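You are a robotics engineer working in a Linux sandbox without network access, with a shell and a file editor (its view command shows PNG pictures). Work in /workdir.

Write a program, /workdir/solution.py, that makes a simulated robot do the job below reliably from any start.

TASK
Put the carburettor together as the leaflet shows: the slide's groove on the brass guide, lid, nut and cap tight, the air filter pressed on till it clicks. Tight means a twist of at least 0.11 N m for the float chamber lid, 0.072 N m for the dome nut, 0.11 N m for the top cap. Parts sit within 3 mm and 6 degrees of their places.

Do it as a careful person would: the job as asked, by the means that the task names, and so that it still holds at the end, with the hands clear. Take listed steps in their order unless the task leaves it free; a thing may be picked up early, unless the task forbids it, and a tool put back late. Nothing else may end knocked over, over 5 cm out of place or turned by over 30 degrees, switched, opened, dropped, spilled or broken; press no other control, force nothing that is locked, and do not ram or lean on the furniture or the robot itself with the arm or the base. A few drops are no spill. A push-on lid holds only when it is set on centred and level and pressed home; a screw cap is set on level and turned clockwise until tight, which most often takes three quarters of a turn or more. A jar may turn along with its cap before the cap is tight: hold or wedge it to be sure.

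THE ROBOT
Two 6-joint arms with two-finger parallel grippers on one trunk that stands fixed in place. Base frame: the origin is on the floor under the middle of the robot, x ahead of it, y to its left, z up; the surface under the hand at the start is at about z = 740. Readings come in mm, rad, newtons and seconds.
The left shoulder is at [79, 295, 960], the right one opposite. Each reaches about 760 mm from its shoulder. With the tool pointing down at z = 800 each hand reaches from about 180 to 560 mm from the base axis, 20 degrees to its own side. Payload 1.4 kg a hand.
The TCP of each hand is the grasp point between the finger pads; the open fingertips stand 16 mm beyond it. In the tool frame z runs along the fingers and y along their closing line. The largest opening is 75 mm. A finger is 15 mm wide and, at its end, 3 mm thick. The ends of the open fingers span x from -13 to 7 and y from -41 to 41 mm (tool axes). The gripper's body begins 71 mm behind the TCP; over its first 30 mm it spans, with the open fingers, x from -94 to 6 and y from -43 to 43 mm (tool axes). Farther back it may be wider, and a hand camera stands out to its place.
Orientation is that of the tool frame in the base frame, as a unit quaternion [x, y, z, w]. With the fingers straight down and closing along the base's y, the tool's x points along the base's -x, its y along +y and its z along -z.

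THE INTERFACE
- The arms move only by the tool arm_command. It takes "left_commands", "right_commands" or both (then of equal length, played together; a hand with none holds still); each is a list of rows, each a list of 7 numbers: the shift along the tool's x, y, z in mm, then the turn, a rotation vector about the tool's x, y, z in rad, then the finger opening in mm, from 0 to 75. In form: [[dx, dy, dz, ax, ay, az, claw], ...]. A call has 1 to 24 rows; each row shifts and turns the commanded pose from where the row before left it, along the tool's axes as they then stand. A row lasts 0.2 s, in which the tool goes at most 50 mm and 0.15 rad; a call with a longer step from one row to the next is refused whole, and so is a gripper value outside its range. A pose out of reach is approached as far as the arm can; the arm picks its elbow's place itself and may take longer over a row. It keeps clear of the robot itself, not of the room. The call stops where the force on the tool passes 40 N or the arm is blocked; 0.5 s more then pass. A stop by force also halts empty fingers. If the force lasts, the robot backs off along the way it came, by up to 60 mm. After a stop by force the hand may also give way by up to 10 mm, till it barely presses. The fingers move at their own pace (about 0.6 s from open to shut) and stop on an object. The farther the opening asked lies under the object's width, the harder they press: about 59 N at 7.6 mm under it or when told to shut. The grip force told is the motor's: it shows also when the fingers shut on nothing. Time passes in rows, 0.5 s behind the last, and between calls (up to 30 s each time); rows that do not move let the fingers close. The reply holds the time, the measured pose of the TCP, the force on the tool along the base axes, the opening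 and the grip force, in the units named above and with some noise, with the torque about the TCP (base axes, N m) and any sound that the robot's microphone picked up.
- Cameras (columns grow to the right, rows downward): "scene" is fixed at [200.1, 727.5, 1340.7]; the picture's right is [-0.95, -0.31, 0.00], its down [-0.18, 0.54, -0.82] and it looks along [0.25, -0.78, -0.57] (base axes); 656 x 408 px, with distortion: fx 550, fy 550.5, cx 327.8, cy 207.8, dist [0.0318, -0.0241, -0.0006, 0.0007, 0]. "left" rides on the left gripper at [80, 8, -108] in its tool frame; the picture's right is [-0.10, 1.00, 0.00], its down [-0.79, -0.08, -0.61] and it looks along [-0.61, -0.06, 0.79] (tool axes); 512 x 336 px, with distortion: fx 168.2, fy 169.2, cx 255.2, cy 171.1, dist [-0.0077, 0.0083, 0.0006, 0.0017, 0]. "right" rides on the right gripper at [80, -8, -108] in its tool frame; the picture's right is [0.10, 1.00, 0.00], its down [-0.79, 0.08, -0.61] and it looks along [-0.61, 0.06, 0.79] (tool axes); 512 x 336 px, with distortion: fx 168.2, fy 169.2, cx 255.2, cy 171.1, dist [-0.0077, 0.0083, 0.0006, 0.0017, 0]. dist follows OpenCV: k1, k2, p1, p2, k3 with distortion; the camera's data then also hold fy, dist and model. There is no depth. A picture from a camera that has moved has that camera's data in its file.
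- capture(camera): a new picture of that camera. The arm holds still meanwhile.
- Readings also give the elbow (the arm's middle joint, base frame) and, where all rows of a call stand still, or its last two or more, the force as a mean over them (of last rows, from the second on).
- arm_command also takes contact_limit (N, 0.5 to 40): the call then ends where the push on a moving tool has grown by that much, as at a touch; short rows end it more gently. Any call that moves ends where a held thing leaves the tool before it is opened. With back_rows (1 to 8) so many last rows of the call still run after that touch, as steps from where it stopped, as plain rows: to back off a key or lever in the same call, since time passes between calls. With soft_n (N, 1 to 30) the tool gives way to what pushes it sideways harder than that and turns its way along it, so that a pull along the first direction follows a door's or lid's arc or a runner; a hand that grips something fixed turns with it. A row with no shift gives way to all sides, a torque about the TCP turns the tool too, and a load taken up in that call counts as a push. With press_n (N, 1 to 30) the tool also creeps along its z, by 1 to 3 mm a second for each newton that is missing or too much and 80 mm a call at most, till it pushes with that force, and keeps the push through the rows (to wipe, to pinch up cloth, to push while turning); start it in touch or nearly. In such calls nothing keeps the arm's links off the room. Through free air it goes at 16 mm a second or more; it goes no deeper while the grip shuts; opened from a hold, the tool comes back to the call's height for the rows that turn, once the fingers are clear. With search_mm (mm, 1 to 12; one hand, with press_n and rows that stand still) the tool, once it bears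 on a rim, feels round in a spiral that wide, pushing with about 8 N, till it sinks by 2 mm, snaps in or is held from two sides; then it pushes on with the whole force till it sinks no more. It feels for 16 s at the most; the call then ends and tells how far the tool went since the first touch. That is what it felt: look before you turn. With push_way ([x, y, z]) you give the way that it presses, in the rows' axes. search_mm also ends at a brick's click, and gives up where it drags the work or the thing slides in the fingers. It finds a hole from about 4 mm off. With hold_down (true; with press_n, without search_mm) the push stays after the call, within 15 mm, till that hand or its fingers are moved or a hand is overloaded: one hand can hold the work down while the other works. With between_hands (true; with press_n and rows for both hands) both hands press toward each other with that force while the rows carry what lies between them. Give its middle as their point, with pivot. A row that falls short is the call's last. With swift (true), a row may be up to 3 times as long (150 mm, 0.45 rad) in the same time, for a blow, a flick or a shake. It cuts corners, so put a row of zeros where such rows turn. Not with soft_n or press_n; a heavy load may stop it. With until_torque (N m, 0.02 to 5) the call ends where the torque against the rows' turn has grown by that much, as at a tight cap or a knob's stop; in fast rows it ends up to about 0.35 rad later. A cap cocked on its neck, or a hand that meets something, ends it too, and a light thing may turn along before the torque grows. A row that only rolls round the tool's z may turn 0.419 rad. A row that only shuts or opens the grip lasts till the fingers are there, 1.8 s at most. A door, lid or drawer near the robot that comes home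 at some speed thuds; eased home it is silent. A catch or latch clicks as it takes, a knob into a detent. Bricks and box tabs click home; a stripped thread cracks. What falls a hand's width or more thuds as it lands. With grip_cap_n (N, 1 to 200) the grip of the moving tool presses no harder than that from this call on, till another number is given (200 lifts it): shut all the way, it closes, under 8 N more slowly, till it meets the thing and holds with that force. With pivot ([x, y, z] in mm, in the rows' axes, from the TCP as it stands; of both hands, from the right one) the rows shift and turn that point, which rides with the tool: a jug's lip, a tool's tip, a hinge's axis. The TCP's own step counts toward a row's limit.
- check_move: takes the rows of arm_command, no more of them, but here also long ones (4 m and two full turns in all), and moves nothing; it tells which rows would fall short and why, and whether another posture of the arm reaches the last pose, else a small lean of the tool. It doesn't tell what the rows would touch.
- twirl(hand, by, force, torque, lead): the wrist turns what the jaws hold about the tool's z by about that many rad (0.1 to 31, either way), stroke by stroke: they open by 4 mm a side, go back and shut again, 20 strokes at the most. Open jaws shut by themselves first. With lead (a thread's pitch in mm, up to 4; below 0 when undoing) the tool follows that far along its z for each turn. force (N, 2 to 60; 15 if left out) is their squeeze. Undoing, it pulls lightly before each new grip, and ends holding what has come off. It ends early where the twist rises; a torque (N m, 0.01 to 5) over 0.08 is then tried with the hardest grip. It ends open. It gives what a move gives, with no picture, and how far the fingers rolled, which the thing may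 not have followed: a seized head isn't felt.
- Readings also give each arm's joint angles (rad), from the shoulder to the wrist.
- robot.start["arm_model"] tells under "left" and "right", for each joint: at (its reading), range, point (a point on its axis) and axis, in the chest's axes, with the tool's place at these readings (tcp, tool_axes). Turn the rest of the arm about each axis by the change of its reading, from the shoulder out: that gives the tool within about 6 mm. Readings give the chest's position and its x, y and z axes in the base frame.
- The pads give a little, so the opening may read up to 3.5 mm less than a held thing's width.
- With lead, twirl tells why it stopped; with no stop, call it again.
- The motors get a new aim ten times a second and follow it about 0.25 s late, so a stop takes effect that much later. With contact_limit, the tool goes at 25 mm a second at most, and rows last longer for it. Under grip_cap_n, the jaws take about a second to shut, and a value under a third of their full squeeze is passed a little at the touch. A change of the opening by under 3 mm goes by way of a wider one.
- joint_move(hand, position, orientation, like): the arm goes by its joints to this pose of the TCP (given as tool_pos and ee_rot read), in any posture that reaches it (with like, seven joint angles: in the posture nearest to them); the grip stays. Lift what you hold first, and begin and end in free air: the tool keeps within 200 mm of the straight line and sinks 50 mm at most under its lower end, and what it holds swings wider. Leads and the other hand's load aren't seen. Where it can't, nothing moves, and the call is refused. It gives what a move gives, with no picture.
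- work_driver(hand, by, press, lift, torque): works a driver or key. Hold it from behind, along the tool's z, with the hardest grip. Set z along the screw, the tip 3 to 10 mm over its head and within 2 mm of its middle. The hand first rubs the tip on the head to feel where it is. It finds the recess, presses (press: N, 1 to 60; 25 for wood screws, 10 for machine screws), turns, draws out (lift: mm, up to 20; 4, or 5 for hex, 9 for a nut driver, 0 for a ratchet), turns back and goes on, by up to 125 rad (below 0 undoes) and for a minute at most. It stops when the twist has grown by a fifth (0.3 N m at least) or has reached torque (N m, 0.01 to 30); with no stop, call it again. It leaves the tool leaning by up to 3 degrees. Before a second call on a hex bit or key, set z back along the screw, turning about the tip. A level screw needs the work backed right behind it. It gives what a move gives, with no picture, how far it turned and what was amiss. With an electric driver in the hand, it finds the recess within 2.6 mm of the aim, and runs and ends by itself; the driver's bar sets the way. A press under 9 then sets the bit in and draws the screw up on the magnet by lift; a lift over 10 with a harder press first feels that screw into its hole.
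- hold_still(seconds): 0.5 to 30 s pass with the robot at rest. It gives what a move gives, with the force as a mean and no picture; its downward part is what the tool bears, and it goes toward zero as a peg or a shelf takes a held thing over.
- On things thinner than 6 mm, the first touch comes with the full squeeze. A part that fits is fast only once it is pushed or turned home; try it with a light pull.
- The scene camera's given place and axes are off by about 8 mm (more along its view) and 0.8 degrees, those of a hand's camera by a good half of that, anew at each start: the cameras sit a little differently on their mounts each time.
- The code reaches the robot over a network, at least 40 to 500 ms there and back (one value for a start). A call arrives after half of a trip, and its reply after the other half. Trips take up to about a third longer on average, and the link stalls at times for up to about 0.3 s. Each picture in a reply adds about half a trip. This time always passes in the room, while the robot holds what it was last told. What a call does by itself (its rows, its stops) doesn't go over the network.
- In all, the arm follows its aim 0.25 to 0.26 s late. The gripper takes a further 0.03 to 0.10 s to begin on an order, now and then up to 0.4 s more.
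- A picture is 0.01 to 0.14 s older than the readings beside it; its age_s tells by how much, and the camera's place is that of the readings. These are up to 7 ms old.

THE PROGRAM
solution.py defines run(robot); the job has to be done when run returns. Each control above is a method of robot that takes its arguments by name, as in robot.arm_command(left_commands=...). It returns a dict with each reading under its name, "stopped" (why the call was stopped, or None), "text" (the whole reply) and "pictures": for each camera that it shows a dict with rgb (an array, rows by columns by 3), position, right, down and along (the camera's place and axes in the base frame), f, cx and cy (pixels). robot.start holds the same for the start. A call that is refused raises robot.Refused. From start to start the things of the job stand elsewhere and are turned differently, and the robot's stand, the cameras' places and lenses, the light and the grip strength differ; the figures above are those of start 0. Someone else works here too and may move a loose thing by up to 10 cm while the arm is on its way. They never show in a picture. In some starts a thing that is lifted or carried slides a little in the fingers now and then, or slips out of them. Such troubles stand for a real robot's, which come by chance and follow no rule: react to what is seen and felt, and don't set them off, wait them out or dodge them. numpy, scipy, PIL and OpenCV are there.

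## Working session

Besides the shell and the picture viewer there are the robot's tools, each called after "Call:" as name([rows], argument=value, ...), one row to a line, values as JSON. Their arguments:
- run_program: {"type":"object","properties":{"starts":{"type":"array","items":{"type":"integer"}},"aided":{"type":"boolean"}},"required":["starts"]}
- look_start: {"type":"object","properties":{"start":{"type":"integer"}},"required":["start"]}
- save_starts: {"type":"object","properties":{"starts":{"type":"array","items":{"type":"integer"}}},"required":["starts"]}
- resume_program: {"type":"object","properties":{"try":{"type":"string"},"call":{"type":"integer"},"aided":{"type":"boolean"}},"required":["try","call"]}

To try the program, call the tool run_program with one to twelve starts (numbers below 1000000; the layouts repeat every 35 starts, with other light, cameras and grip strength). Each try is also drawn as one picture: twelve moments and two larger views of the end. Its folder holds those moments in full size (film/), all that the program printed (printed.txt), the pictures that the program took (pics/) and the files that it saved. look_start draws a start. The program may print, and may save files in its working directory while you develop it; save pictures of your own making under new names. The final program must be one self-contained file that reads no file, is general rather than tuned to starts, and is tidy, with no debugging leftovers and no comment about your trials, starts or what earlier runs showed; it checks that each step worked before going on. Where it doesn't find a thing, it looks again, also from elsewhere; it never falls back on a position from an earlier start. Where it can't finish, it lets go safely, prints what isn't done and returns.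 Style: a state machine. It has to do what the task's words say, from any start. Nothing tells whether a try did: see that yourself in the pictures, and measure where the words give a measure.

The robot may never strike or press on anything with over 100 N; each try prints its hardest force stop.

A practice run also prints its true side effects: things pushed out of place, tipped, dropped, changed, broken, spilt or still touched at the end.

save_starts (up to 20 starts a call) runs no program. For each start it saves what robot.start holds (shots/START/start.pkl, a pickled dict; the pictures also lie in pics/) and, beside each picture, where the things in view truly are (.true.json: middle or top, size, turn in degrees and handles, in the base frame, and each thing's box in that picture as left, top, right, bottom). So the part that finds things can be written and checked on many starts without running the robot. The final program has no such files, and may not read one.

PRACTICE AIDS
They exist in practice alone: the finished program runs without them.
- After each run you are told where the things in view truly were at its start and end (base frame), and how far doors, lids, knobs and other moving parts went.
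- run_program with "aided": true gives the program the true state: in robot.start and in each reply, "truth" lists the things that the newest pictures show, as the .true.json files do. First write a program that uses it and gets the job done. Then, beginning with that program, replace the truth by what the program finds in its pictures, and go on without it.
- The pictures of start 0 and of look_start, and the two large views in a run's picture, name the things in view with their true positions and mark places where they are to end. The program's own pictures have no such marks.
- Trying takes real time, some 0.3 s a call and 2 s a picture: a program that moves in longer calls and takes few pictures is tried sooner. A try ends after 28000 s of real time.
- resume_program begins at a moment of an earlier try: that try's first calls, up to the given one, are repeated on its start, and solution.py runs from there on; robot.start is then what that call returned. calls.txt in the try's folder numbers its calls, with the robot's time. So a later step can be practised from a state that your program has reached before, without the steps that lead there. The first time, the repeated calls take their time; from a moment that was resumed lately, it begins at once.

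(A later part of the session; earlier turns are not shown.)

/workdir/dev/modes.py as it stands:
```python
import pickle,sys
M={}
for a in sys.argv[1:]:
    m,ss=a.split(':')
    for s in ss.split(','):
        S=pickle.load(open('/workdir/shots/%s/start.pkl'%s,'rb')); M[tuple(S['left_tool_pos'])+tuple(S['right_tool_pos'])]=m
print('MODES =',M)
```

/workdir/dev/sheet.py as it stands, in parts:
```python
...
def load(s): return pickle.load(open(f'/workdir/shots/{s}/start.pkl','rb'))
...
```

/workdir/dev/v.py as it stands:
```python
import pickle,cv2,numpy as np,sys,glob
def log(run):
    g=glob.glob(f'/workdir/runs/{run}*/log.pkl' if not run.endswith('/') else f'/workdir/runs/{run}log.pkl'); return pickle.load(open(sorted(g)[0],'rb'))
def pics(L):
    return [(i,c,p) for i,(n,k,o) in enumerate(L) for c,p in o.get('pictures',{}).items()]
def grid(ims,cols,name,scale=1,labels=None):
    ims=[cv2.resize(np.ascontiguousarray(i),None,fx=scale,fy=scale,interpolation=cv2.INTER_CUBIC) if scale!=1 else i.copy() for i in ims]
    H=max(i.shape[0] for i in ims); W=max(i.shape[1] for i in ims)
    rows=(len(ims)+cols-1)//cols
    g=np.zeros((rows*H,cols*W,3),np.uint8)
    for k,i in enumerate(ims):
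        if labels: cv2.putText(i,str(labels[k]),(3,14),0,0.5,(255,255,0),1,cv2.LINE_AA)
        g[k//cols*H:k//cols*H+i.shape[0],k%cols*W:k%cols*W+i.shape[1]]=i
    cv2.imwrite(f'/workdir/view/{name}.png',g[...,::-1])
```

View /workdir/view/a.png

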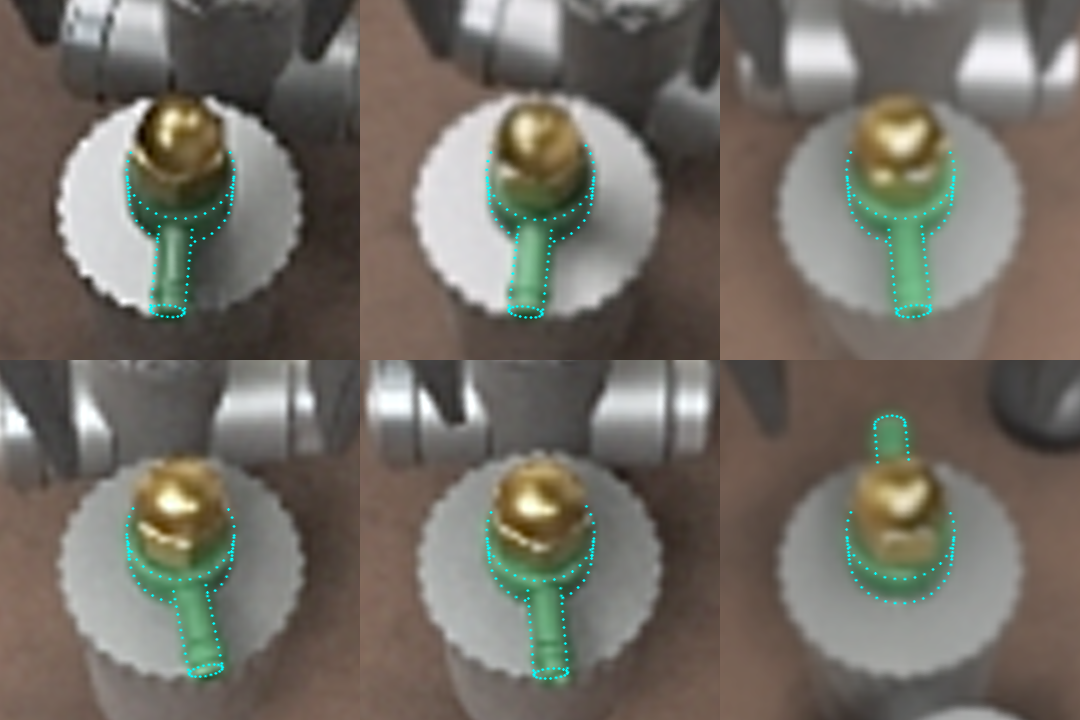

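```bash
cd /workdir/dev; cat > t34.py <<'E'
from off import *
run,side,a,b=sys.argv[1],sys.argv[2],int(sys.argv[3]),int(sys.argv[4])
f=open('/workdir/runs/%s/calls.pkl'%run,'rb'); J=[0,1,3,4,5,6]; last=None
np.set_printoptions(precision=0,suppress=True)
while True:
    try: n,name,state,o,arms=pickle.load(f)
    except EOFError: break
    if a<=n<=b and name=='arm_command':
        q=np.array(o[side+'_joint angles'])[J]*1000; aim,bias,fr=[x*1000 for x in arms[side]]
        if last is None: print('q',q,'fr',fr)
        else: print(n,'daim',aim-last[1],'dq',q-last[0],'lag',aim-q,'bias',bias,'p',['%.1f'%x for x in np.array(o[side+'_tool_pos'])-last[2]])
        last=(q,aim,np.array(o[side+'_tool_pos']))
E
python t34.py 037_start8 left 394 420 | tr -d "'" | sed 's/\. / /g; s/\.\]/]/g; s/  */ /g'; grep -E "errand (slide|nut)" ../runs/037_start8/log.txt;  awk '$1>=600 && $1<=638' ../runs/037_start8/log.txt | grep -E "aim|entered|load" | cut -c1-100
```

```text
q [ 490 801 1190 1103 1560 1508] fr [10 38 13 17 17 15]
396 daim [ 0 93 0 0 37 -11] dq [ -5 26 23 -23 6 -17] lag [ -7 39 -2 -8 23 -10] bias [-4 2 -2 -8 4 -4] p [-2.3, 5.6, -17.7]
397 daim [ 0 -87 0 0 -54 -12] dq [ 0 -8 -2 2 -18 -7] lag [ -7 -40 -0 -10 -13 -15] bias [-4 2 -2 -8 4 -3] p [-0.7, -3.1, 5.2]
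399 daim [ 0 77 0 0 0 37] dq [ 0 7 2 -2 -3 13] lag [ -7 30 -2 -8 -10 9] bias [-4 1 -2 -8 4 -3] p [-0.7, -0.8, -3.6]
400 daim [ 0 -82 0 0 46 -30] dq [ 0 -23 0 0 14 -12] lag [ -7 -29 -2 -8 21 -9] bias [-4 -2 -2 -8 4 -3] p [2.9, 1.7, 9.5]
401 daim [ 0 74 0 0 0 30] dq [ 0 14 3 -1 3 12] lag [-7 31 -5 -7 18 10] bias [-4 1 -2 -8 4 -2] p [-1.3, 0.9, -7.2]
402 daim [ 0 0 0 0 -1 0] dq [ 0 3 0 0 -7 2] lag [-7 28 -5 -7 24 8] bias [-4 0 -2 -8 4 -2] p [-0.7, -0.4, -1.4]
403 daim [ 0 -3 0 0 0 0] dq [0 0 0 0 5 0] lag [-7 25 -5 -7 19 8] bias [-4 0 -2 -8 5 -2] p [0.5, 0.5, 0.1]
405 daim [ 0 -3 0 0 -4 0] dq [ 0 -1 -13 0 -5 0] lag [-7 22 8 -7 20 8] bias [-4 -2 -2 -8 5 -2] p [3.4, -2.4, 4.1]
406 daim [ 0 0 0 0 -4 -82] dq [ 0 0 3 0 -9 -57] lag [ -7 22 5 -7 24 -18] bias [-4 -3 -2 -8 4 -2] p [-3.9, 0.3, -0.3]
407 daim [ 0 0 0 0 4 42] dq [ 0 0 5 0 7 12] lag [-7 22 -0 -7 22 12] bias [-4 -3 -2 -8 5 -3] p [-0.3, 1.3, -1.6]
408 daim [ 0 0 0 0 0 25] dq [ 0 0 0 0 0 24] lag [-7 22 -0 -7 22 14] bias [-4 -3 -2 -8 5 -2] p [0.9, -0.3, -0.4]
409 daim [ 0 0 0 0 0 -26] dq [-2 0 0 0 0 4] lag [ -5 22 -0 -7 22 -16] bias [-4 -3 -2 -8 5 -2] p [0.4, 0.3, -0.1]
411 daim [ 0 0 0 0 0 -0] dq [ 0 1 2 0 0 -4] lag [ -5 21 -2 -7 22 -12] bias [-4 -3 -2 -8 5 -2] p [-0.3, 0.2, -0.2]
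412 daim [0 0 0 0 0 5] dq [0 0 0 0 0 6] lag [ -5 21 -2 -7 22 -13] bias [-4 -3 -2 -8 5 -1] p [0.2, -0.1, -0.1]
413 daim [ 0 0 0 0 -3 0] dq [2 0 0 0 0 0] lag [ -7 21 -2 -7 19 -13] bias [-4 -3 -2 -8 5 -1] p [-0.5, -0.6, -0.2]
414 daim [ 0 -2 0 0 6 0] dq [-2 -7 12 -4 2 0] lag [ -5 26 -14 -3 23 -13] bias [-4 -3 -2 -8 4 -1] p [-1.4, 2.1, -0.5]
415 daim [ 0 0 0 -33 -7 0] dq [ 0 0 0 -26 -3 0] lag [ -5 26 -14 -10 19 -13] bias [-4 -3 -2 -8 5 -1] p [5.2, -3.6, 0.6]
416 daim [ 0 15 0 0 0 0] dq [ 0 4 0 0 0 -2] lag [ -5 38 -14 -10 19 -11] bias [-4 -3 -2 -3 4 -1] p [0.0, 0.6, -1.7]
417 daim [ 0 -8 36 -21 0 0] dq [ 0 0 12 -9 1 0] lag [ -5 30 10 -22 18 -11] bias [-4 -3 -2 -3 4 -1] p [-1.5, 0.7, -3.2]
418 daim [ 0 3 0 -10 0 0] dq [0 0 0 0 0 0] lag [ -5 33 10 -32 18 -11] bias [-4 -3 -2 -3 4 -1] p [-0.1, -0.3, -0.2]
419 daim [ 0 3 12 -8 0 0] dq [ 2 0 0 -2 0 0] lag [ -7 36 22 -38 18 -11] bias [-4 -3 -2 -3 4 -1] p [-0.5, -0.8, 0.0]
420 daim [-10 3 5 -8 0 0] dq [-3 0 2 0 0 0] lag [-14 39 25 -46 18 -11] bias [-4 -3 -2 -3 4 -1] p [1.1, 1.6, -0.3]
 347   748    errand nut left lean 35 (array([380.,   0.]), 0)
 377   817    errand nut left lean 0 None
 532  1155    errand slide left lean 20 None
 686  1474    errand slide left lean 20 None
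 602  1284    aim [1.5 1.2 7.1]
 608  1297    entered [-0.7  0.1  1.9]
 615  1306    load slide [-0.  0. -0.] 0.55 vs(-2.8 -2.2 -0.6 y2 TILT2) 
 615  1306    aim [10.7  4.3 10.9]
 621  1317    aim [ 1.9 -0.1  4.3]
 627  1327    aim [1.8 0.3 5.4]
 629  1330    aim [1.3 0.8 4.7]
 634  1341    entered [3.1 2.9 1.5]
```

```bash
cd /workdir/dev; wc -l src/*.py; cat ../mk.sh; grep -n "def \|^class " src/70_job.py
```

```text
   121 src/00_head.py
   443 src/10_arm.py
   258 src/20_view.py
   211 src/30_shape.py
   217 src/40_parts.py
   380 src/50_bench.py
   302 src/60_plan.py
   585 src/70_job.py
  2517 total
#!/bin/bash
# mk.sh [checkpoint] [mode:starts ...]: development build
cd /workdir; cat dev/src/*.py dev/devlog.py dev/devtest.py > solution.py; echo "RESUME = '$1'" >> solution.py; shift; python dev/modes.py "$@" >> solution.py; python -m py_compile solution.py && rm -rf __pycache__
24:class State(Enum):
45:class Job:
48:    def __init__(self, robot):
64:    def run(self, state=State.SURVEY):
81:    def step(self):
85:    def body(self):
90:    def survey(self):
119:    def choose(self):
145:    def swing_to(self, arm, pose, claw=None):
151:    def go_to(self, arm, pose, claw=None):
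155:    def views_of(self, part):
173:    def take_hold(self, arm, pose, part, force, width=None):
182:    def has_slid(self, view):
189:    def fetch(self):
212:    def set_down(self):
236:    def let_go(self, opening):
244:    def carry(self):
254:    def insert(self):
259:        def at_mouth():
262:        def over_mouth():
267:        def depth():
305:    def feel_for_guide(self, depth):
321:    def nearly_tight(self):
325:    def undoing(self):
329:    def spout_due(self):
333:    def stroke_start(self):
337:    def reach(self):
346:    def regrip(self):
360:    def twist(self, angle, press):
380:    def screw(self):
396:    def loosen(self):
408:    def spout_error(self):
417:    def straighten(self):
447:    def push_pose(self, gap, height=0.0):
450:    def brace(self):
471:    def push_on(self):
491:    def release(self):
502:    def press_home(self, pusher, holder):
517:    def fit_anew(self, pose):
522:    def check(self):
548:    def recover(self):
570:    def finish(self):
584:def run(robot):
```

```bash
cd /workdir/dev; cat src/00_head.py; cat src/10_arm.py
```

```text
"""Assembles the carburettor with two soft arms that are steered by their hand cameras."""
import re
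from dataclasses import dataclass, field
from enum import Enum, auto

import cv2
import numpy as np
from scipy import sparse
from scipy.sparse.linalg import spsolve
from scipy.spatial import ConvexHull
from scipy.spatial.transform import Rotation

TABLE = 740.0                      # height of the bench top; lengths are in mm, angles in rad
UP = np.array([0.0, 0.0, 1.0])
DEG = np.pi / 180
LEVER = 200.0                      # mm that one rad counts for where shifts and turns are mixed


class Trouble(Exception):
    """A step did not work out."""


# ---------------------------------------------------------------- geometry

def turn(vector):
    return cv2.Rodrigues(np.asarray(vector, float))[0]


def turn_vector(matrix):
    return Rotation.from_matrix(matrix).as_rotvec()


def about_z(angle):
    """The rotation about the vertical by one angle, or by each of many."""
    cosine, sine, zero = np.cos(angle), np.sin(angle), np.zeros(np.shape(angle))
    return np.moveaxis([[cosine, -sine, zero], [sine, cosine, zero], [zero, zero, zero + 1]], (0, 1), (-2, -1))


def wrap(angle, period=2 * np.pi):
    return (angle + period / 2) % period - period / 2


def unit(vectors):
    return vectors / np.maximum(np.linalg.norm(vectors, axis=-1, keepdims=True), 1e-9)


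def length(vector):
    return float(np.linalg.norm(vector))


def heading(vector):
    return float(np.arctan2(vector[1], vector[0]))


def circle(radius, height, count):
    angle = np.linspace(0, 2 * np.pi, count, endpoint=False)
    return np.c_[radius * np.cos(angle), radius * np.sin(angle), np.full(count, height)]


def disc(radius):
    return cv2.getStructuringElement(cv2.MORPH_ELLIPSE, (2 * radius + 1,) * 2)


def blur(image, sigma):
    return cv2.GaussianBlur(image, (0, 0), sigma)


class Pose:
    """A place p and an orientation R, or a row of them."""

    def __init__(self, p=(0, 0, 0), R=None):
        self.p = np.array(p, float)
        self.R = np.eye(3) if R is None else np.array(R, float)

    def __matmul__(self, other):
        return Pose(self.p + (self.R @ other.p[..., None])[..., 0], self.R @ other.R)

    def __call__(self, points):
        return np.asarray(points, float) @ np.swapaxes(self.R, -1, -2) + (self.p[:, None] if self.p.ndim > 1 else self.p)

    def __getitem__(self, index):
        return Pose(self.p[index], self.R[index])

    def inverse(self):
        return Pose(-self.R.T @ self.p, self.R.T)

    def shifted(self, shift):
        return Pose(self.p + shift, self.R)

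    def raised(self, height):
        return self.shifted(np.multiply.outer(height, UP))

    def stepped(self, step):
        """This pose after a step of six numbers: a shift, and a turn times LEVER."""
        return Pose(self.p + step[:3], turn(step[3:] / LEVER) @ self.R)

    def step_to(self, other):
        return np.r_[other.p - self.p, LEVER * turn_vector(other.R @ self.R.T)]

    def turned_about(self, point, vector):
        R = turn(vector)
        return Pose(point + R @ (self.p - point), R @ self.R)

    @property
    def yaw(self):
        return heading(self.R[:, 0])

    @property
    def tilt(self):
        return float(np.arccos(np.clip(self.R[2, 2], -1, 1)))


def standing(x, y, yaw=0.0):
    return Pose([x, y, TABLE], about_z(yaw))


def tool_axes(yaw, lean=0.0):
    """Fingers down with the camera looking along yaw; a lean swings the fingertips that way."""
    return about_z(yaw) @ turn([0, -lean, 0]) @ np.diag([-1.0, 1.0, -1.0])


# ---------------------------------------------------------------- the hand's shape

class Block:
    """A convex piece of the hand."""

    def __init__(self, corners):
        self.corners = np.array(corners, float)
        hull = ConvexHull(self.corners)
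        self.planes = np.unique(hull.equations.round(6), axis=0)
        faces = []
        for face in self.corners[hull.simplices]:
            count = int(np.linalg.norm(face - np.roll(face, 1, 0), axis=1).max() / 4) + 1
            shares = [(i, j, count - i - j) for i in range(count + 1) for j in range(count + 1 - i)]
            faces.append(np.array(shares) @ face / count)
        points = np.vstack(faces)
        self.skin = np.vstack([self.corners, points[np.unique(points // 9, axis=0, return_index=True)[1]]])

    def heights(self, points):
        return points @ self.planes[:, :3].T + self.planes[:, 3]

    def hides(self, points, eye, margin):
        start, end = self.heights(points) - margin, self.heights(eye) - margin
        crossing = start / np.where(np.abs(start - end) < 1e-9, 1e-9, start - end)
        enter = np.where(start > 0, np.where(end < 0, crossing, 2), 0).max(1)
        return enter < np.where((end > 0) & (start <= 0), crossing, 1).min(1)


def box(xs, ys, zs):
    return Block([(x, y, z) for x in xs for y in ys for z in zs])


# A finger in slices of (z, its far edge's x, its thickness), from the pad's face outward.
FINGER_SLICES = [(16, -4, 3), (3, -15, 5), (-57, -71, 26)]
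FINGERS = {side: [Block([(x, side * y, z) for z, far, thick in pair for x in (7, far) for y in (0, thick)])
                  for pair in zip(FINGER_SLICES, FINGER_SLICES[1:])] for side in (-1, 1)}
PALM = [box((-94, 7), (-45, 45), (-101, -57)), box((-78, -10), (-34, 34), (-200, -101))]
CAMERA = Block([(x, y, z) for x, z in ((0, -110), (0, -150), (72, -92), (98, -108), (112, -135), (80, -155))
                for y in (-30, 30)])


def hand_blocks(opening):
    """The blocks of fingers and palm, each with its shift in the tool frame."""
    fingers = [(block, np.array([0, side * opening / 2, 0])) for side in FINGERS for block in FINGERS[side]]
    return fingers + [(block, np.zeros(3)) for block in PALM]


class Hand:
    """A hand at one place and opening."""

    def __init__(self, pose, opening):
        self.pose, self.blocks = pose, hand_blocks(opening)
        self.to_tool = pose.inverse()

    def hides(self, points, eye, margin=1.2):
        points, eye = self.to_tool(points), self.to_tool(eye)
        return np.any([block.hides(points - at, eye - at, margin) for block, at in self.blocks], 0)


def hand_skin(opening):
    return np.vstack([block.skin + at for block, at in hand_blocks(opening) + [(CAMERA, 0)]])


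# ---------------------------------------------------------------- the arms

STAND_FRONT, STAND_TOP, COLUMN = 150.0, 848.0, 45.0     # the robot's own stand, and the radius of an arm's foot


class Link:
    """The robot's controls; keeps the newest readings and listens."""

    def __init__(self, robot):
        self.robot = robot
        self.readings = robot.start
        self.clicked = False        # whether a catch has been heard to take, and not to let go since
        self.arms = []

    def heed(self, reply):
        """A call that is cut short is trouble, and leaves both arms' aims unknown."""
        fault = reply["stopped"] or next((reply[key] for key in reply if "reach" in key), None)
        if fault:
            for arm in self.arms:
                arm.regain_aim()
            raise Trouble(f"the arm stopped: {fault}")

    def call(self, name, **arguments):
        reply = getattr(self.robot, name)(**arguments)
        if "left_tool_pos" in reply:
            self.readings = reply
        for sound in re.findall("snap|click|pop", str(reply.get("heard"))):
            self.clicked = sound != "pop"
        return reply


class Arm:
    """One arm, steered joint by joint: each motor's aim leads by what friction holds back."""

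    JOINTS = [0, 1, 3, 4, 5, 6]
    STIFFNESS = np.array([80.0, 80.0, 80.0, 10.0, 10.0, 10.0])            # N m per rad
    FRICTION = np.array([11.0, 29.0, 17.0, 23.0, 24.0, 15.0]) / 1000      # rad of lag, play included
    PLAY = np.array([3.6, 2.0, 0.0, 1.5, 3.0, 0.0]) / 1000                # rad that a link lags its motor
    SCATTER = np.array([3.0, 3.5, 5.0, 3.5, 3.0, 3.5]) / 1000             # rad by which a joint misses
    BIAS_GAIN = np.array([0.15, 0.3, 0.5, 0.3, 0.15, 0.15])
    FRICTION_GAIN = np.array([0.2, 0.35, 0.15, 0.25, 0.3, 0.3])

    def __init__(self, link, side):
        self.link, self.side = link, side
        link.arms.append(self)
        start = link.readings
        model = start["arm_model"][side]
        chest = Pose(start["chest position"], np.array(start["chest axes"]).T)
        self.zero = np.array(model["at"])[self.JOINTS]
        self.range = np.array(model["range"])[self.JOINTS]
        self.points = chest(np.array(model["point"])[self.JOINTS])
        self.axes = unit(np.array(model["axis"])[self.JOINTS] @ chest.R.T)
        axes = Rotation.from_matrix(np.array(model["tool_axes"]).T).as_matrix()
        self.tool_at_zero = chest @ Pose(model["tcp"], axes)
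        self.base = self.points[0]
        self.measure_links()
        self.seen_mount = self.tool_at_zero.inverse() @ given_pose(start["pictures"][side])
        self.cast = grey_of_gripper(start["pictures"][side])
        self.errors = np.zeros(15)          # joint offsets, the camera's step off its mount, the base's shift
        self.drift = Pose()                 # what the newest picture adds to the calibrated model
        self.aim = self.zero.copy()
        self.claw = 75.0
        self.bias = np.zeros(6)
        self.friction = self.FRICTION.copy()
        self.burden = 0.0                   # N that the hand carries

    # -- kinematics

    def measure_links(self):
        """Finds the links as complex numbers in the arm's upright plane, and which way each joint counts."""
        wrist = self.points[5] + self.axes[5] * (self.axes[5] @ (self.points[4] - self.points[5]))
        self.wrist = self.tool_at_zero.inverse()(wrist)
        flatten = about_z(heading(wrist - self.base)) @ [1, 0, 1j]
        self.links = np.diff(np.vstack([self.points[:4], wrist]), axis=0) @ flatten
        self.bends_at_zero = self.bends(self.tool_at_zero)
        self.senses = np.sign(self.bends(self.chain(self.zero + 0.05)[0]) - self.bends_at_zero)

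    def bends(self, poses):
        """The angles between the links for poses of the tool, in closed form."""
        wrist = poses.p + poses.R @ self.wrist - self.base
        way = np.arctan2(wrist[..., 1], wrist[..., 0])
        R = about_z(-way) @ poses.R
        pitch = np.arctan2(R[..., 0, 2], -R[..., 2, 2])
        shoulder, upper, fore, last = self.links
        span = np.hypot(wrist[..., 0], wrist[..., 1]) + 1j * (wrist[..., 2] + abs(last) * np.exp(1j * pitch)) - shoulder
        cosine = (abs(upper) ** 2 + abs(span) ** 2 - abs(fore) ** 2) / (2 * abs(upper) * abs(span))
        upper_pitch = np.angle(span) + np.arccos(np.clip(cosine, -1, 1))
        fore_pitch = np.angle(span - abs(upper) * np.exp(1j * upper_pitch))
        hinge = -np.cos(pitch)[..., None] * R[..., 0, :] - np.sin(pitch)[..., None] * R[..., 2, :]
        return np.stack([way, upper_pitch, fore_pitch - upper_pitch, pitch - fore_pitch,
                         np.arcsin(R[..., 1, 2]), np.arctan2(hinge[..., 1], hinge[..., 0])], -1)

    def chain(self, q):
        """The tool's pose at these joint angles, and each joint's point and axis."""
        R, p = np.eye(3), np.zeros(3)
        points, axes = np.empty((6, 3)), np.empty((6, 3))
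        for j in range(6):
            points[j], axes[j] = R @ self.points[j] + p, R @ self.axes[j]
            R = R @ turn(self.axes[j] * (q[j] - self.zero[j]))
            p = points[j] - R @ self.points[j]
        return Pose(p, R) @ self.tool_at_zero, points, axes

    def jacobian(self, q, point=None):
        tool, points, axes = self.chain(q)
        at = tool.p if point is None else point
        return tool, np.vstack([np.cross(axes, at - points).T, LEVER * axes.T])

    def postures(self, poses):
        """The readings at which the tool truly is at a pose, or at each of many."""
        poses = (self.drift.inverse() @ poses).shifted(-self.errors[12:])
        return self.zero + self.senses * (self.bends(poses) - self.bends_at_zero) - self.offsets

    @property
    def offsets(self):
        return self.errors[:6] / LEVER

    @property
    def mount(self):
        return self.seen_mount.stepped(self.errors[6:12])

    def model_tool(self, q):
        return self.chain(q + self.offsets)[0].shifted(self.errors[12:])

    def model_camera(self, q):
        return self.model_tool(q) @ self.mount

    def pose_at(self, q):
        """Where the tool truly is when the joints read q."""
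        return self.drift @ self.model_tool(q)

    def solve(self, pose):
        """The exact readings for a pose."""
        q = self.postures(pose)
        if self.room(q) < 0:
            raise Trouble("a pose is out of reach")
        J = self.drift.R @ self.jacobian(q + self.offsets)[1].reshape(2, 3, 6)
        return q + np.linalg.solve(J.reshape(6, 6), self.pose_at(q).step_to(pose))

    def room(self, q):
        """How far the joints are from their ends and the elbow from stretching out."""
        return np.minimum(np.minimum(q - self.range[:, 0], self.range[:, 1] - q).min(-1), q[..., 2] - 0.45)

    def effort(self, poses):
        """How awkward poses are for the arm; endless where it has no room left."""
        q = self.postures(poses)
        room = self.room(q)
        effort = 0.1 * q[..., 5] ** 2 + 0.3 * (q[..., 4] - np.pi / 2) ** 2 + np.maximum(1.2 - q[..., 2], 0)
        return np.where(room > 0.06, effort + 4 * np.maximum(0.2 - room, 0), np.inf)

    def stand_gap(self, q, opening):
        """How far the hand stays from the robot's stand as the robot itself reckons it, for rows of readings."""
        tools = self.tool_at_zero
        for j in reversed(range(6)):
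            R = Rotation.from_rotvec(np.outer(q[:, j] - self.zero[j], self.axes[j])).as_matrix()
            tools = Pose(self.points[j] - R @ self.points[j], R) @ tools
        points = tools(hand_skin(opening))
        ahead, above = points[..., 0] - STAND_FRONT, points[..., 2] - STAND_TOP
        gaps = np.where((ahead > 0) & (above > 0), np.hypot(ahead, above), np.maximum(ahead, above))
        return np.minimum(gaps, np.linalg.norm((points - self.base)[..., :2], axis=-1) - COLUMN).min(-1)

    def lifted(self, q, angle):
        """A low posture with the shoulder raised by an angle and the hand kept upright as far as it goes."""
        angle = angle * np.clip((TABLE + 230 - self.pose_at(q).p[2]) / 100, 0, 1)
        return np.minimum(q + angle * np.array([0, -1, 0, 1, 0, 0]), np.maximum(self.range[:, 1] - 0.05, q))

    def bulk(self, q):
        """Balls (centre and radius) that hold the forearm and the hand."""
        tool, points, _ = self.chain(q)
        hand = tool([(-44, 0, -165), (-44, 0, -85), (70, 0, -125), (-12, 0, -25)])
        return np.vstack([np.linspace(points[2], points[3], 4), hand]), np.array([50, 50, 50, 70, 60, 62, 50, 42])

    # -- readings

    def reading(self, name):
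        return self.link.readings[self.side + "_" + name]

    @property
    def motors(self):
        """The joint readings, sharpened with the finer reading of the tool's place."""
        q = np.array(self.reading("joint angles"))[self.JOINTS]
        tool, J = self.jacobian(q)
        J = J[:3]
        return q + J.T @ np.linalg.solve(J @ J.T + 1e4 * np.eye(3), self.reading("tool_pos") - tool.p)

    @property
    def q(self):
        """The joint angles behind the gears' play."""
        motors = self.motors
        return motors - self.PLAY * np.clip((self.aim - motors - self.bias) / (0.5 * self.FRICTION), -1, 1)

    @property
    def pose(self):
        return self.pose_at(self.q)

    @property
    def opening(self):
        return float(self.reading("opening"))

    # -- moving

    def rows_to(self, aims, claw):
        """Rows that take the motors' aim through the given joint angles."""
        rows, here, last = [], self.chain(self.aim)[0], self.aim
        for aim in aims:
            size = np.abs(here.step_to(self.chain(aim)[0]))
            count = int(max(length(size[:3]) / 40, length(size[3:]) / LEVER / 0.13)) + 1
            for i in range(1, count + 1):
                there = self.chain(last + (aim - last) * i / count)[0]
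                step = here.inverse() @ there
                rows.append([*step.p.tolist(), *turn_vector(step.R).tolist(), float(claw)])
                here = there
            last = aim
        return rows

    def play(self, aims, claw=None, **options):
        self.claw = self.claw if claw is None else claw
        aims = [np.clip(aim, self.range[:, 0] + 0.01, self.range[:, 1] - 0.01) for aim in aims]
        rows = self.rows_to(aims, self.claw)
        self.aim = aims[-1]
        for i in range(0, len(rows), 24):
            self.link.heed(self.link.call("arm_command", **{self.side + "_commands": rows[i:i + 24]}, **options))

    def regain_aim(self):
        """Gives the motors a known aim again, where they stand."""
        self.aim = self.motors
        tool = self.chain(self.aim)[0]
        try:
            self.link.call("joint_move", hand=self.side, position=tool.p.tolist(),
                           orientation=Rotation.from_matrix(tool.R).as_quat().tolist(),
                           like=np.insert(self.aim, 2, 0.0).tolist())
        except self.link.robot.Refused:
            pass

    def lead(self, q, way):
        """How far the aims must lie beyond q for the joints to move that way."""
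        return self.bias + way * self.friction + self.strain(q, UP * self.burden)

    def strain(self, q, force, point=None):
        """How far the aims must lie beyond q for the tool to push with a force at a point."""
        point = None if point is None else self.drift.inverse()(point) - self.errors[12:]
        return self.jacobian(q + self.offsets, point)[1][:3].T @ force / 1000 / self.STIFFNESS

    def push(self, path, forces, point):
        """Moves along a path of angles while the tool pushes with the forces at a point."""
        aims, held, way = [], self.q, np.zeros(6)
        for i, (q, force) in enumerate(zip(path, forces)):
            ahead = path[min(i + 1, len(path) - 1)] - held
            way = np.clip(0.5 * way + ahead / 0.008, -1, 1)
            aims.append(q + self.lead(q, 0.8 * way) + self.strain(q, force, point))
            held = q
        self.play(aims + aims[-1:])

    def relax(self):
        """Puts the aims where the joints are, so that the arm pushes on nothing."""
        aim = self.q + self.lead(self.q, 0)
        self.play([(self.aim + aim) / 2, aim])

    def follow(self, path, claw=None, free=True):
        """Moves the joints along a path of angles, the aim leading each joint the way it goes.

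        In free air it also learns how far the aims have to lead."""
        held = since = self.q
        aim, way, aims = self.aim, np.zeros(6), []
        for i, q in enumerate(path):
            ahead = path[min(i + 2, len(path) - 1)] - held
            new = np.where(np.abs(ahead) > 0.003, np.sign(ahead), way)
            if i == 0:
                aims.append(np.where(new != 0, held + self.lead(held, 0.8 * new), aim))
            since, way = np.where(new != way, held, since), new
            held = np.where((q - held) * way > 0, q, held)
            aim = np.where(way != 0, held + self.lead(held, way), aim)
            aims.append(aim)
        self.play(aims + aims[-1:], claw)
        if free:
            self.learn(way, (self.q - since) * way > 0.006, np.abs(held - since) > 0.006)

    def learn(self, way, slid, should_slide):
        """Joints that slid show how far they lag behind the aim; those that stuck, how far at least."""
        surprise = self.aim - self.q - self.lead(self.q, way)
        if np.abs(surprise * slid).max() > 0.045:
            note('   aim lost', surprise * 1000) #dev
            return self.regain_aim()
        surprise = np.where(slid | should_slide, np.clip(surprise, -0.015, 0.015), 0)
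        self.bias = np.clip(self.bias + self.BIAS_GAIN * surprise, -0.03, 0.03)
        self.friction = np.clip(self.friction + self.FRICTION_GAIN * surprise * way,
                                0.4 * self.FRICTION, 2 * self.FRICTION)

    def glide(self, goal, pace=6.0, free=True):
        """Moves the tool in a straight line, by pace mm a row."""
        here = self.pose
        step = here.step_to(goal)
        count = int(max(length(step[:3]), 1.3 * length(step[3:])) / pace) + 1
        self.follow([self.solve(here.stepped(step * (i + 1) / count)) for i in range(count)], free=free)

    def unbend(self):
        """Takes joints that have come too near their ends back into their range."""
        q = self.q
        if self.room(q) < 0.03:
            inside = np.clip(q, np.maximum(self.range[:, 0] + 0.05, [-9, -9, 0.5, -9, -9, -9]), self.range[:, 1] - 0.05)
            self.follow(list(np.linspace(q, inside, 4)[1:]), free=False)

    def edge(self, goal, point, joints):
        """Moves a point of the tool a short way toward its goal with some joints; the others stay put."""
        q = self.q
        J = self.jacobian(q + self.offsets, self.chain(q + self.offsets)[0](point))[1][:, joints]
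        weights = np.array([1, 1, 1, 0.2, 0.2, 0.2])
        step = np.zeros(6)
        step[joints] = np.linalg.lstsq(J * weights[:, None], np.r_[self.miss(goal, point), 0, 0, 0], rcond=None)[0]
        count = int(length(self.miss(goal, point)) / 2) + 1
        self.follow(list(np.linspace(q, q + step, count + 1)[1:]), free=False)

    def arc(self, centre, angle):
        """Joint angles that take the tool round an upright axis, as far as the arm reaches."""
        poses = turned_by(self.pose, np.linspace(0, angle, int(abs(angle) / 0.11) + 2)[1:], centre)
        reachable = np.cumprod(self.room(self.postures(poses)) > 0.01).sum()
        return [self.solve(pose) for pose in poses[:max(reachable, 1)]]

    def lower(self, depth):
        """Lowers the tool straight down, but not far against a hindrance; returns the depth that is missing."""
        start, asked, sunk = self.pose, 0.0, 0.0
        while sunk < depth - 0.7 and asked < sunk + 7:
            asked = max(asked, sunk) + np.clip(depth + 0.5 - max(asked, sunk), 2.5, 4)
            self.glide(start.raised(-asked), 2.5, free=False)
            sunk = start.p[2] - self.pose.p[2]
        return depth - sunk

    def miss(self, goal, point=(0, 0, 0)):
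        """The shift that takes a point of the tool to where it is at goal."""
        return goal(point) - self.pose(point)

    def trim(self, goal, allowed, point=(0, 0, 0), spare=None, tries=8):
        """Nudges single joints till a point of the tool is at its goal.

        allowed: the miss that may remain along and about the base axes (mm and degrees).
        spare: a joint that will take up its share of the miss later, which may be 3 mm."""
        scale = np.array(allowed, float) * [1, 1, 1, DEG * LEVER, DEG * LEVER, DEG * LEVER]
        for attempt in range(tries + 1):
            q, pose = self.q, self.pose
            miss = np.r_[self.miss(goal, point), pose.step_to(goal)[3:]]
            J = self.jacobian(q + self.offsets, self.chain(q + self.offsets)[0](point))[1]
            weights = np.diag(1 / scale)
            if spare is not None:
                way = J[:, spare] / length(J[:3, spare])
                share = way * [1, 1, 1, 0, 0, 0]
                weights = np.vstack([weights @ (np.eye(6) - np.outer(way, share)), share / 3])
            miss, J = weights @ miss, weights @ J
            if np.abs(miss).max() < 1 or attempt == tries:
                return np.abs(miss).max() < 1
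            best = (np.inf, None)
            for choice in np.mgrid[(slice(2),) * 6].reshape(6, -1).T[1:].astype(bool):
                A, step = J[:, choice], np.zeros(6)
                step[choice] = np.linalg.solve(A.T @ A + 20 * np.eye(choice.sum()), A.T @ miss)
                noise = ((A * self.SCATTER[choice]) ** 2).sum()
                cost = ((miss - J @ step) ** 4).sum() ** 0.5 + 0.4 * noise + 0.02 * choice.sum()
                best = min(best, (cost, step), key=lambda option: option[0])
            self.nudge(best[1])

    def nudge(self, step):
        """Turns joints by small angles; a step too small to break a joint loose starts with one back."""
        q = self.q
        small = (step != 0) & (np.abs(step) < 0.008)
        back = q + np.where(small, step, 0) + small * 0.014 * np.sign(self.jacobian(q)[1][2] + 1e-9)
        goal = q + step
        count = int(np.abs(step).max() / 0.04) + 2
        self.follow([back] * (3 * small.any()) + list(np.linspace(back, goal, count + 1)[1:]))

    def grip(self, claw, **options):
        self.play([self.aim] * 2, claw, **options)

    def holds(self, width):
        return width - 4.5 < self.opening < width + 3


def play_together(plans):
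    """Sends each arm its aims, in one call."""
    rows = {arm.side + "_commands": arm.rows_to(aims, arm.claw) for arm, aims in plans.items()}
    for arm, aims in plans.items():
        arm.aim = aims[-1]
    arm.link.heed(arm.link.call("arm_command", **rows))
```

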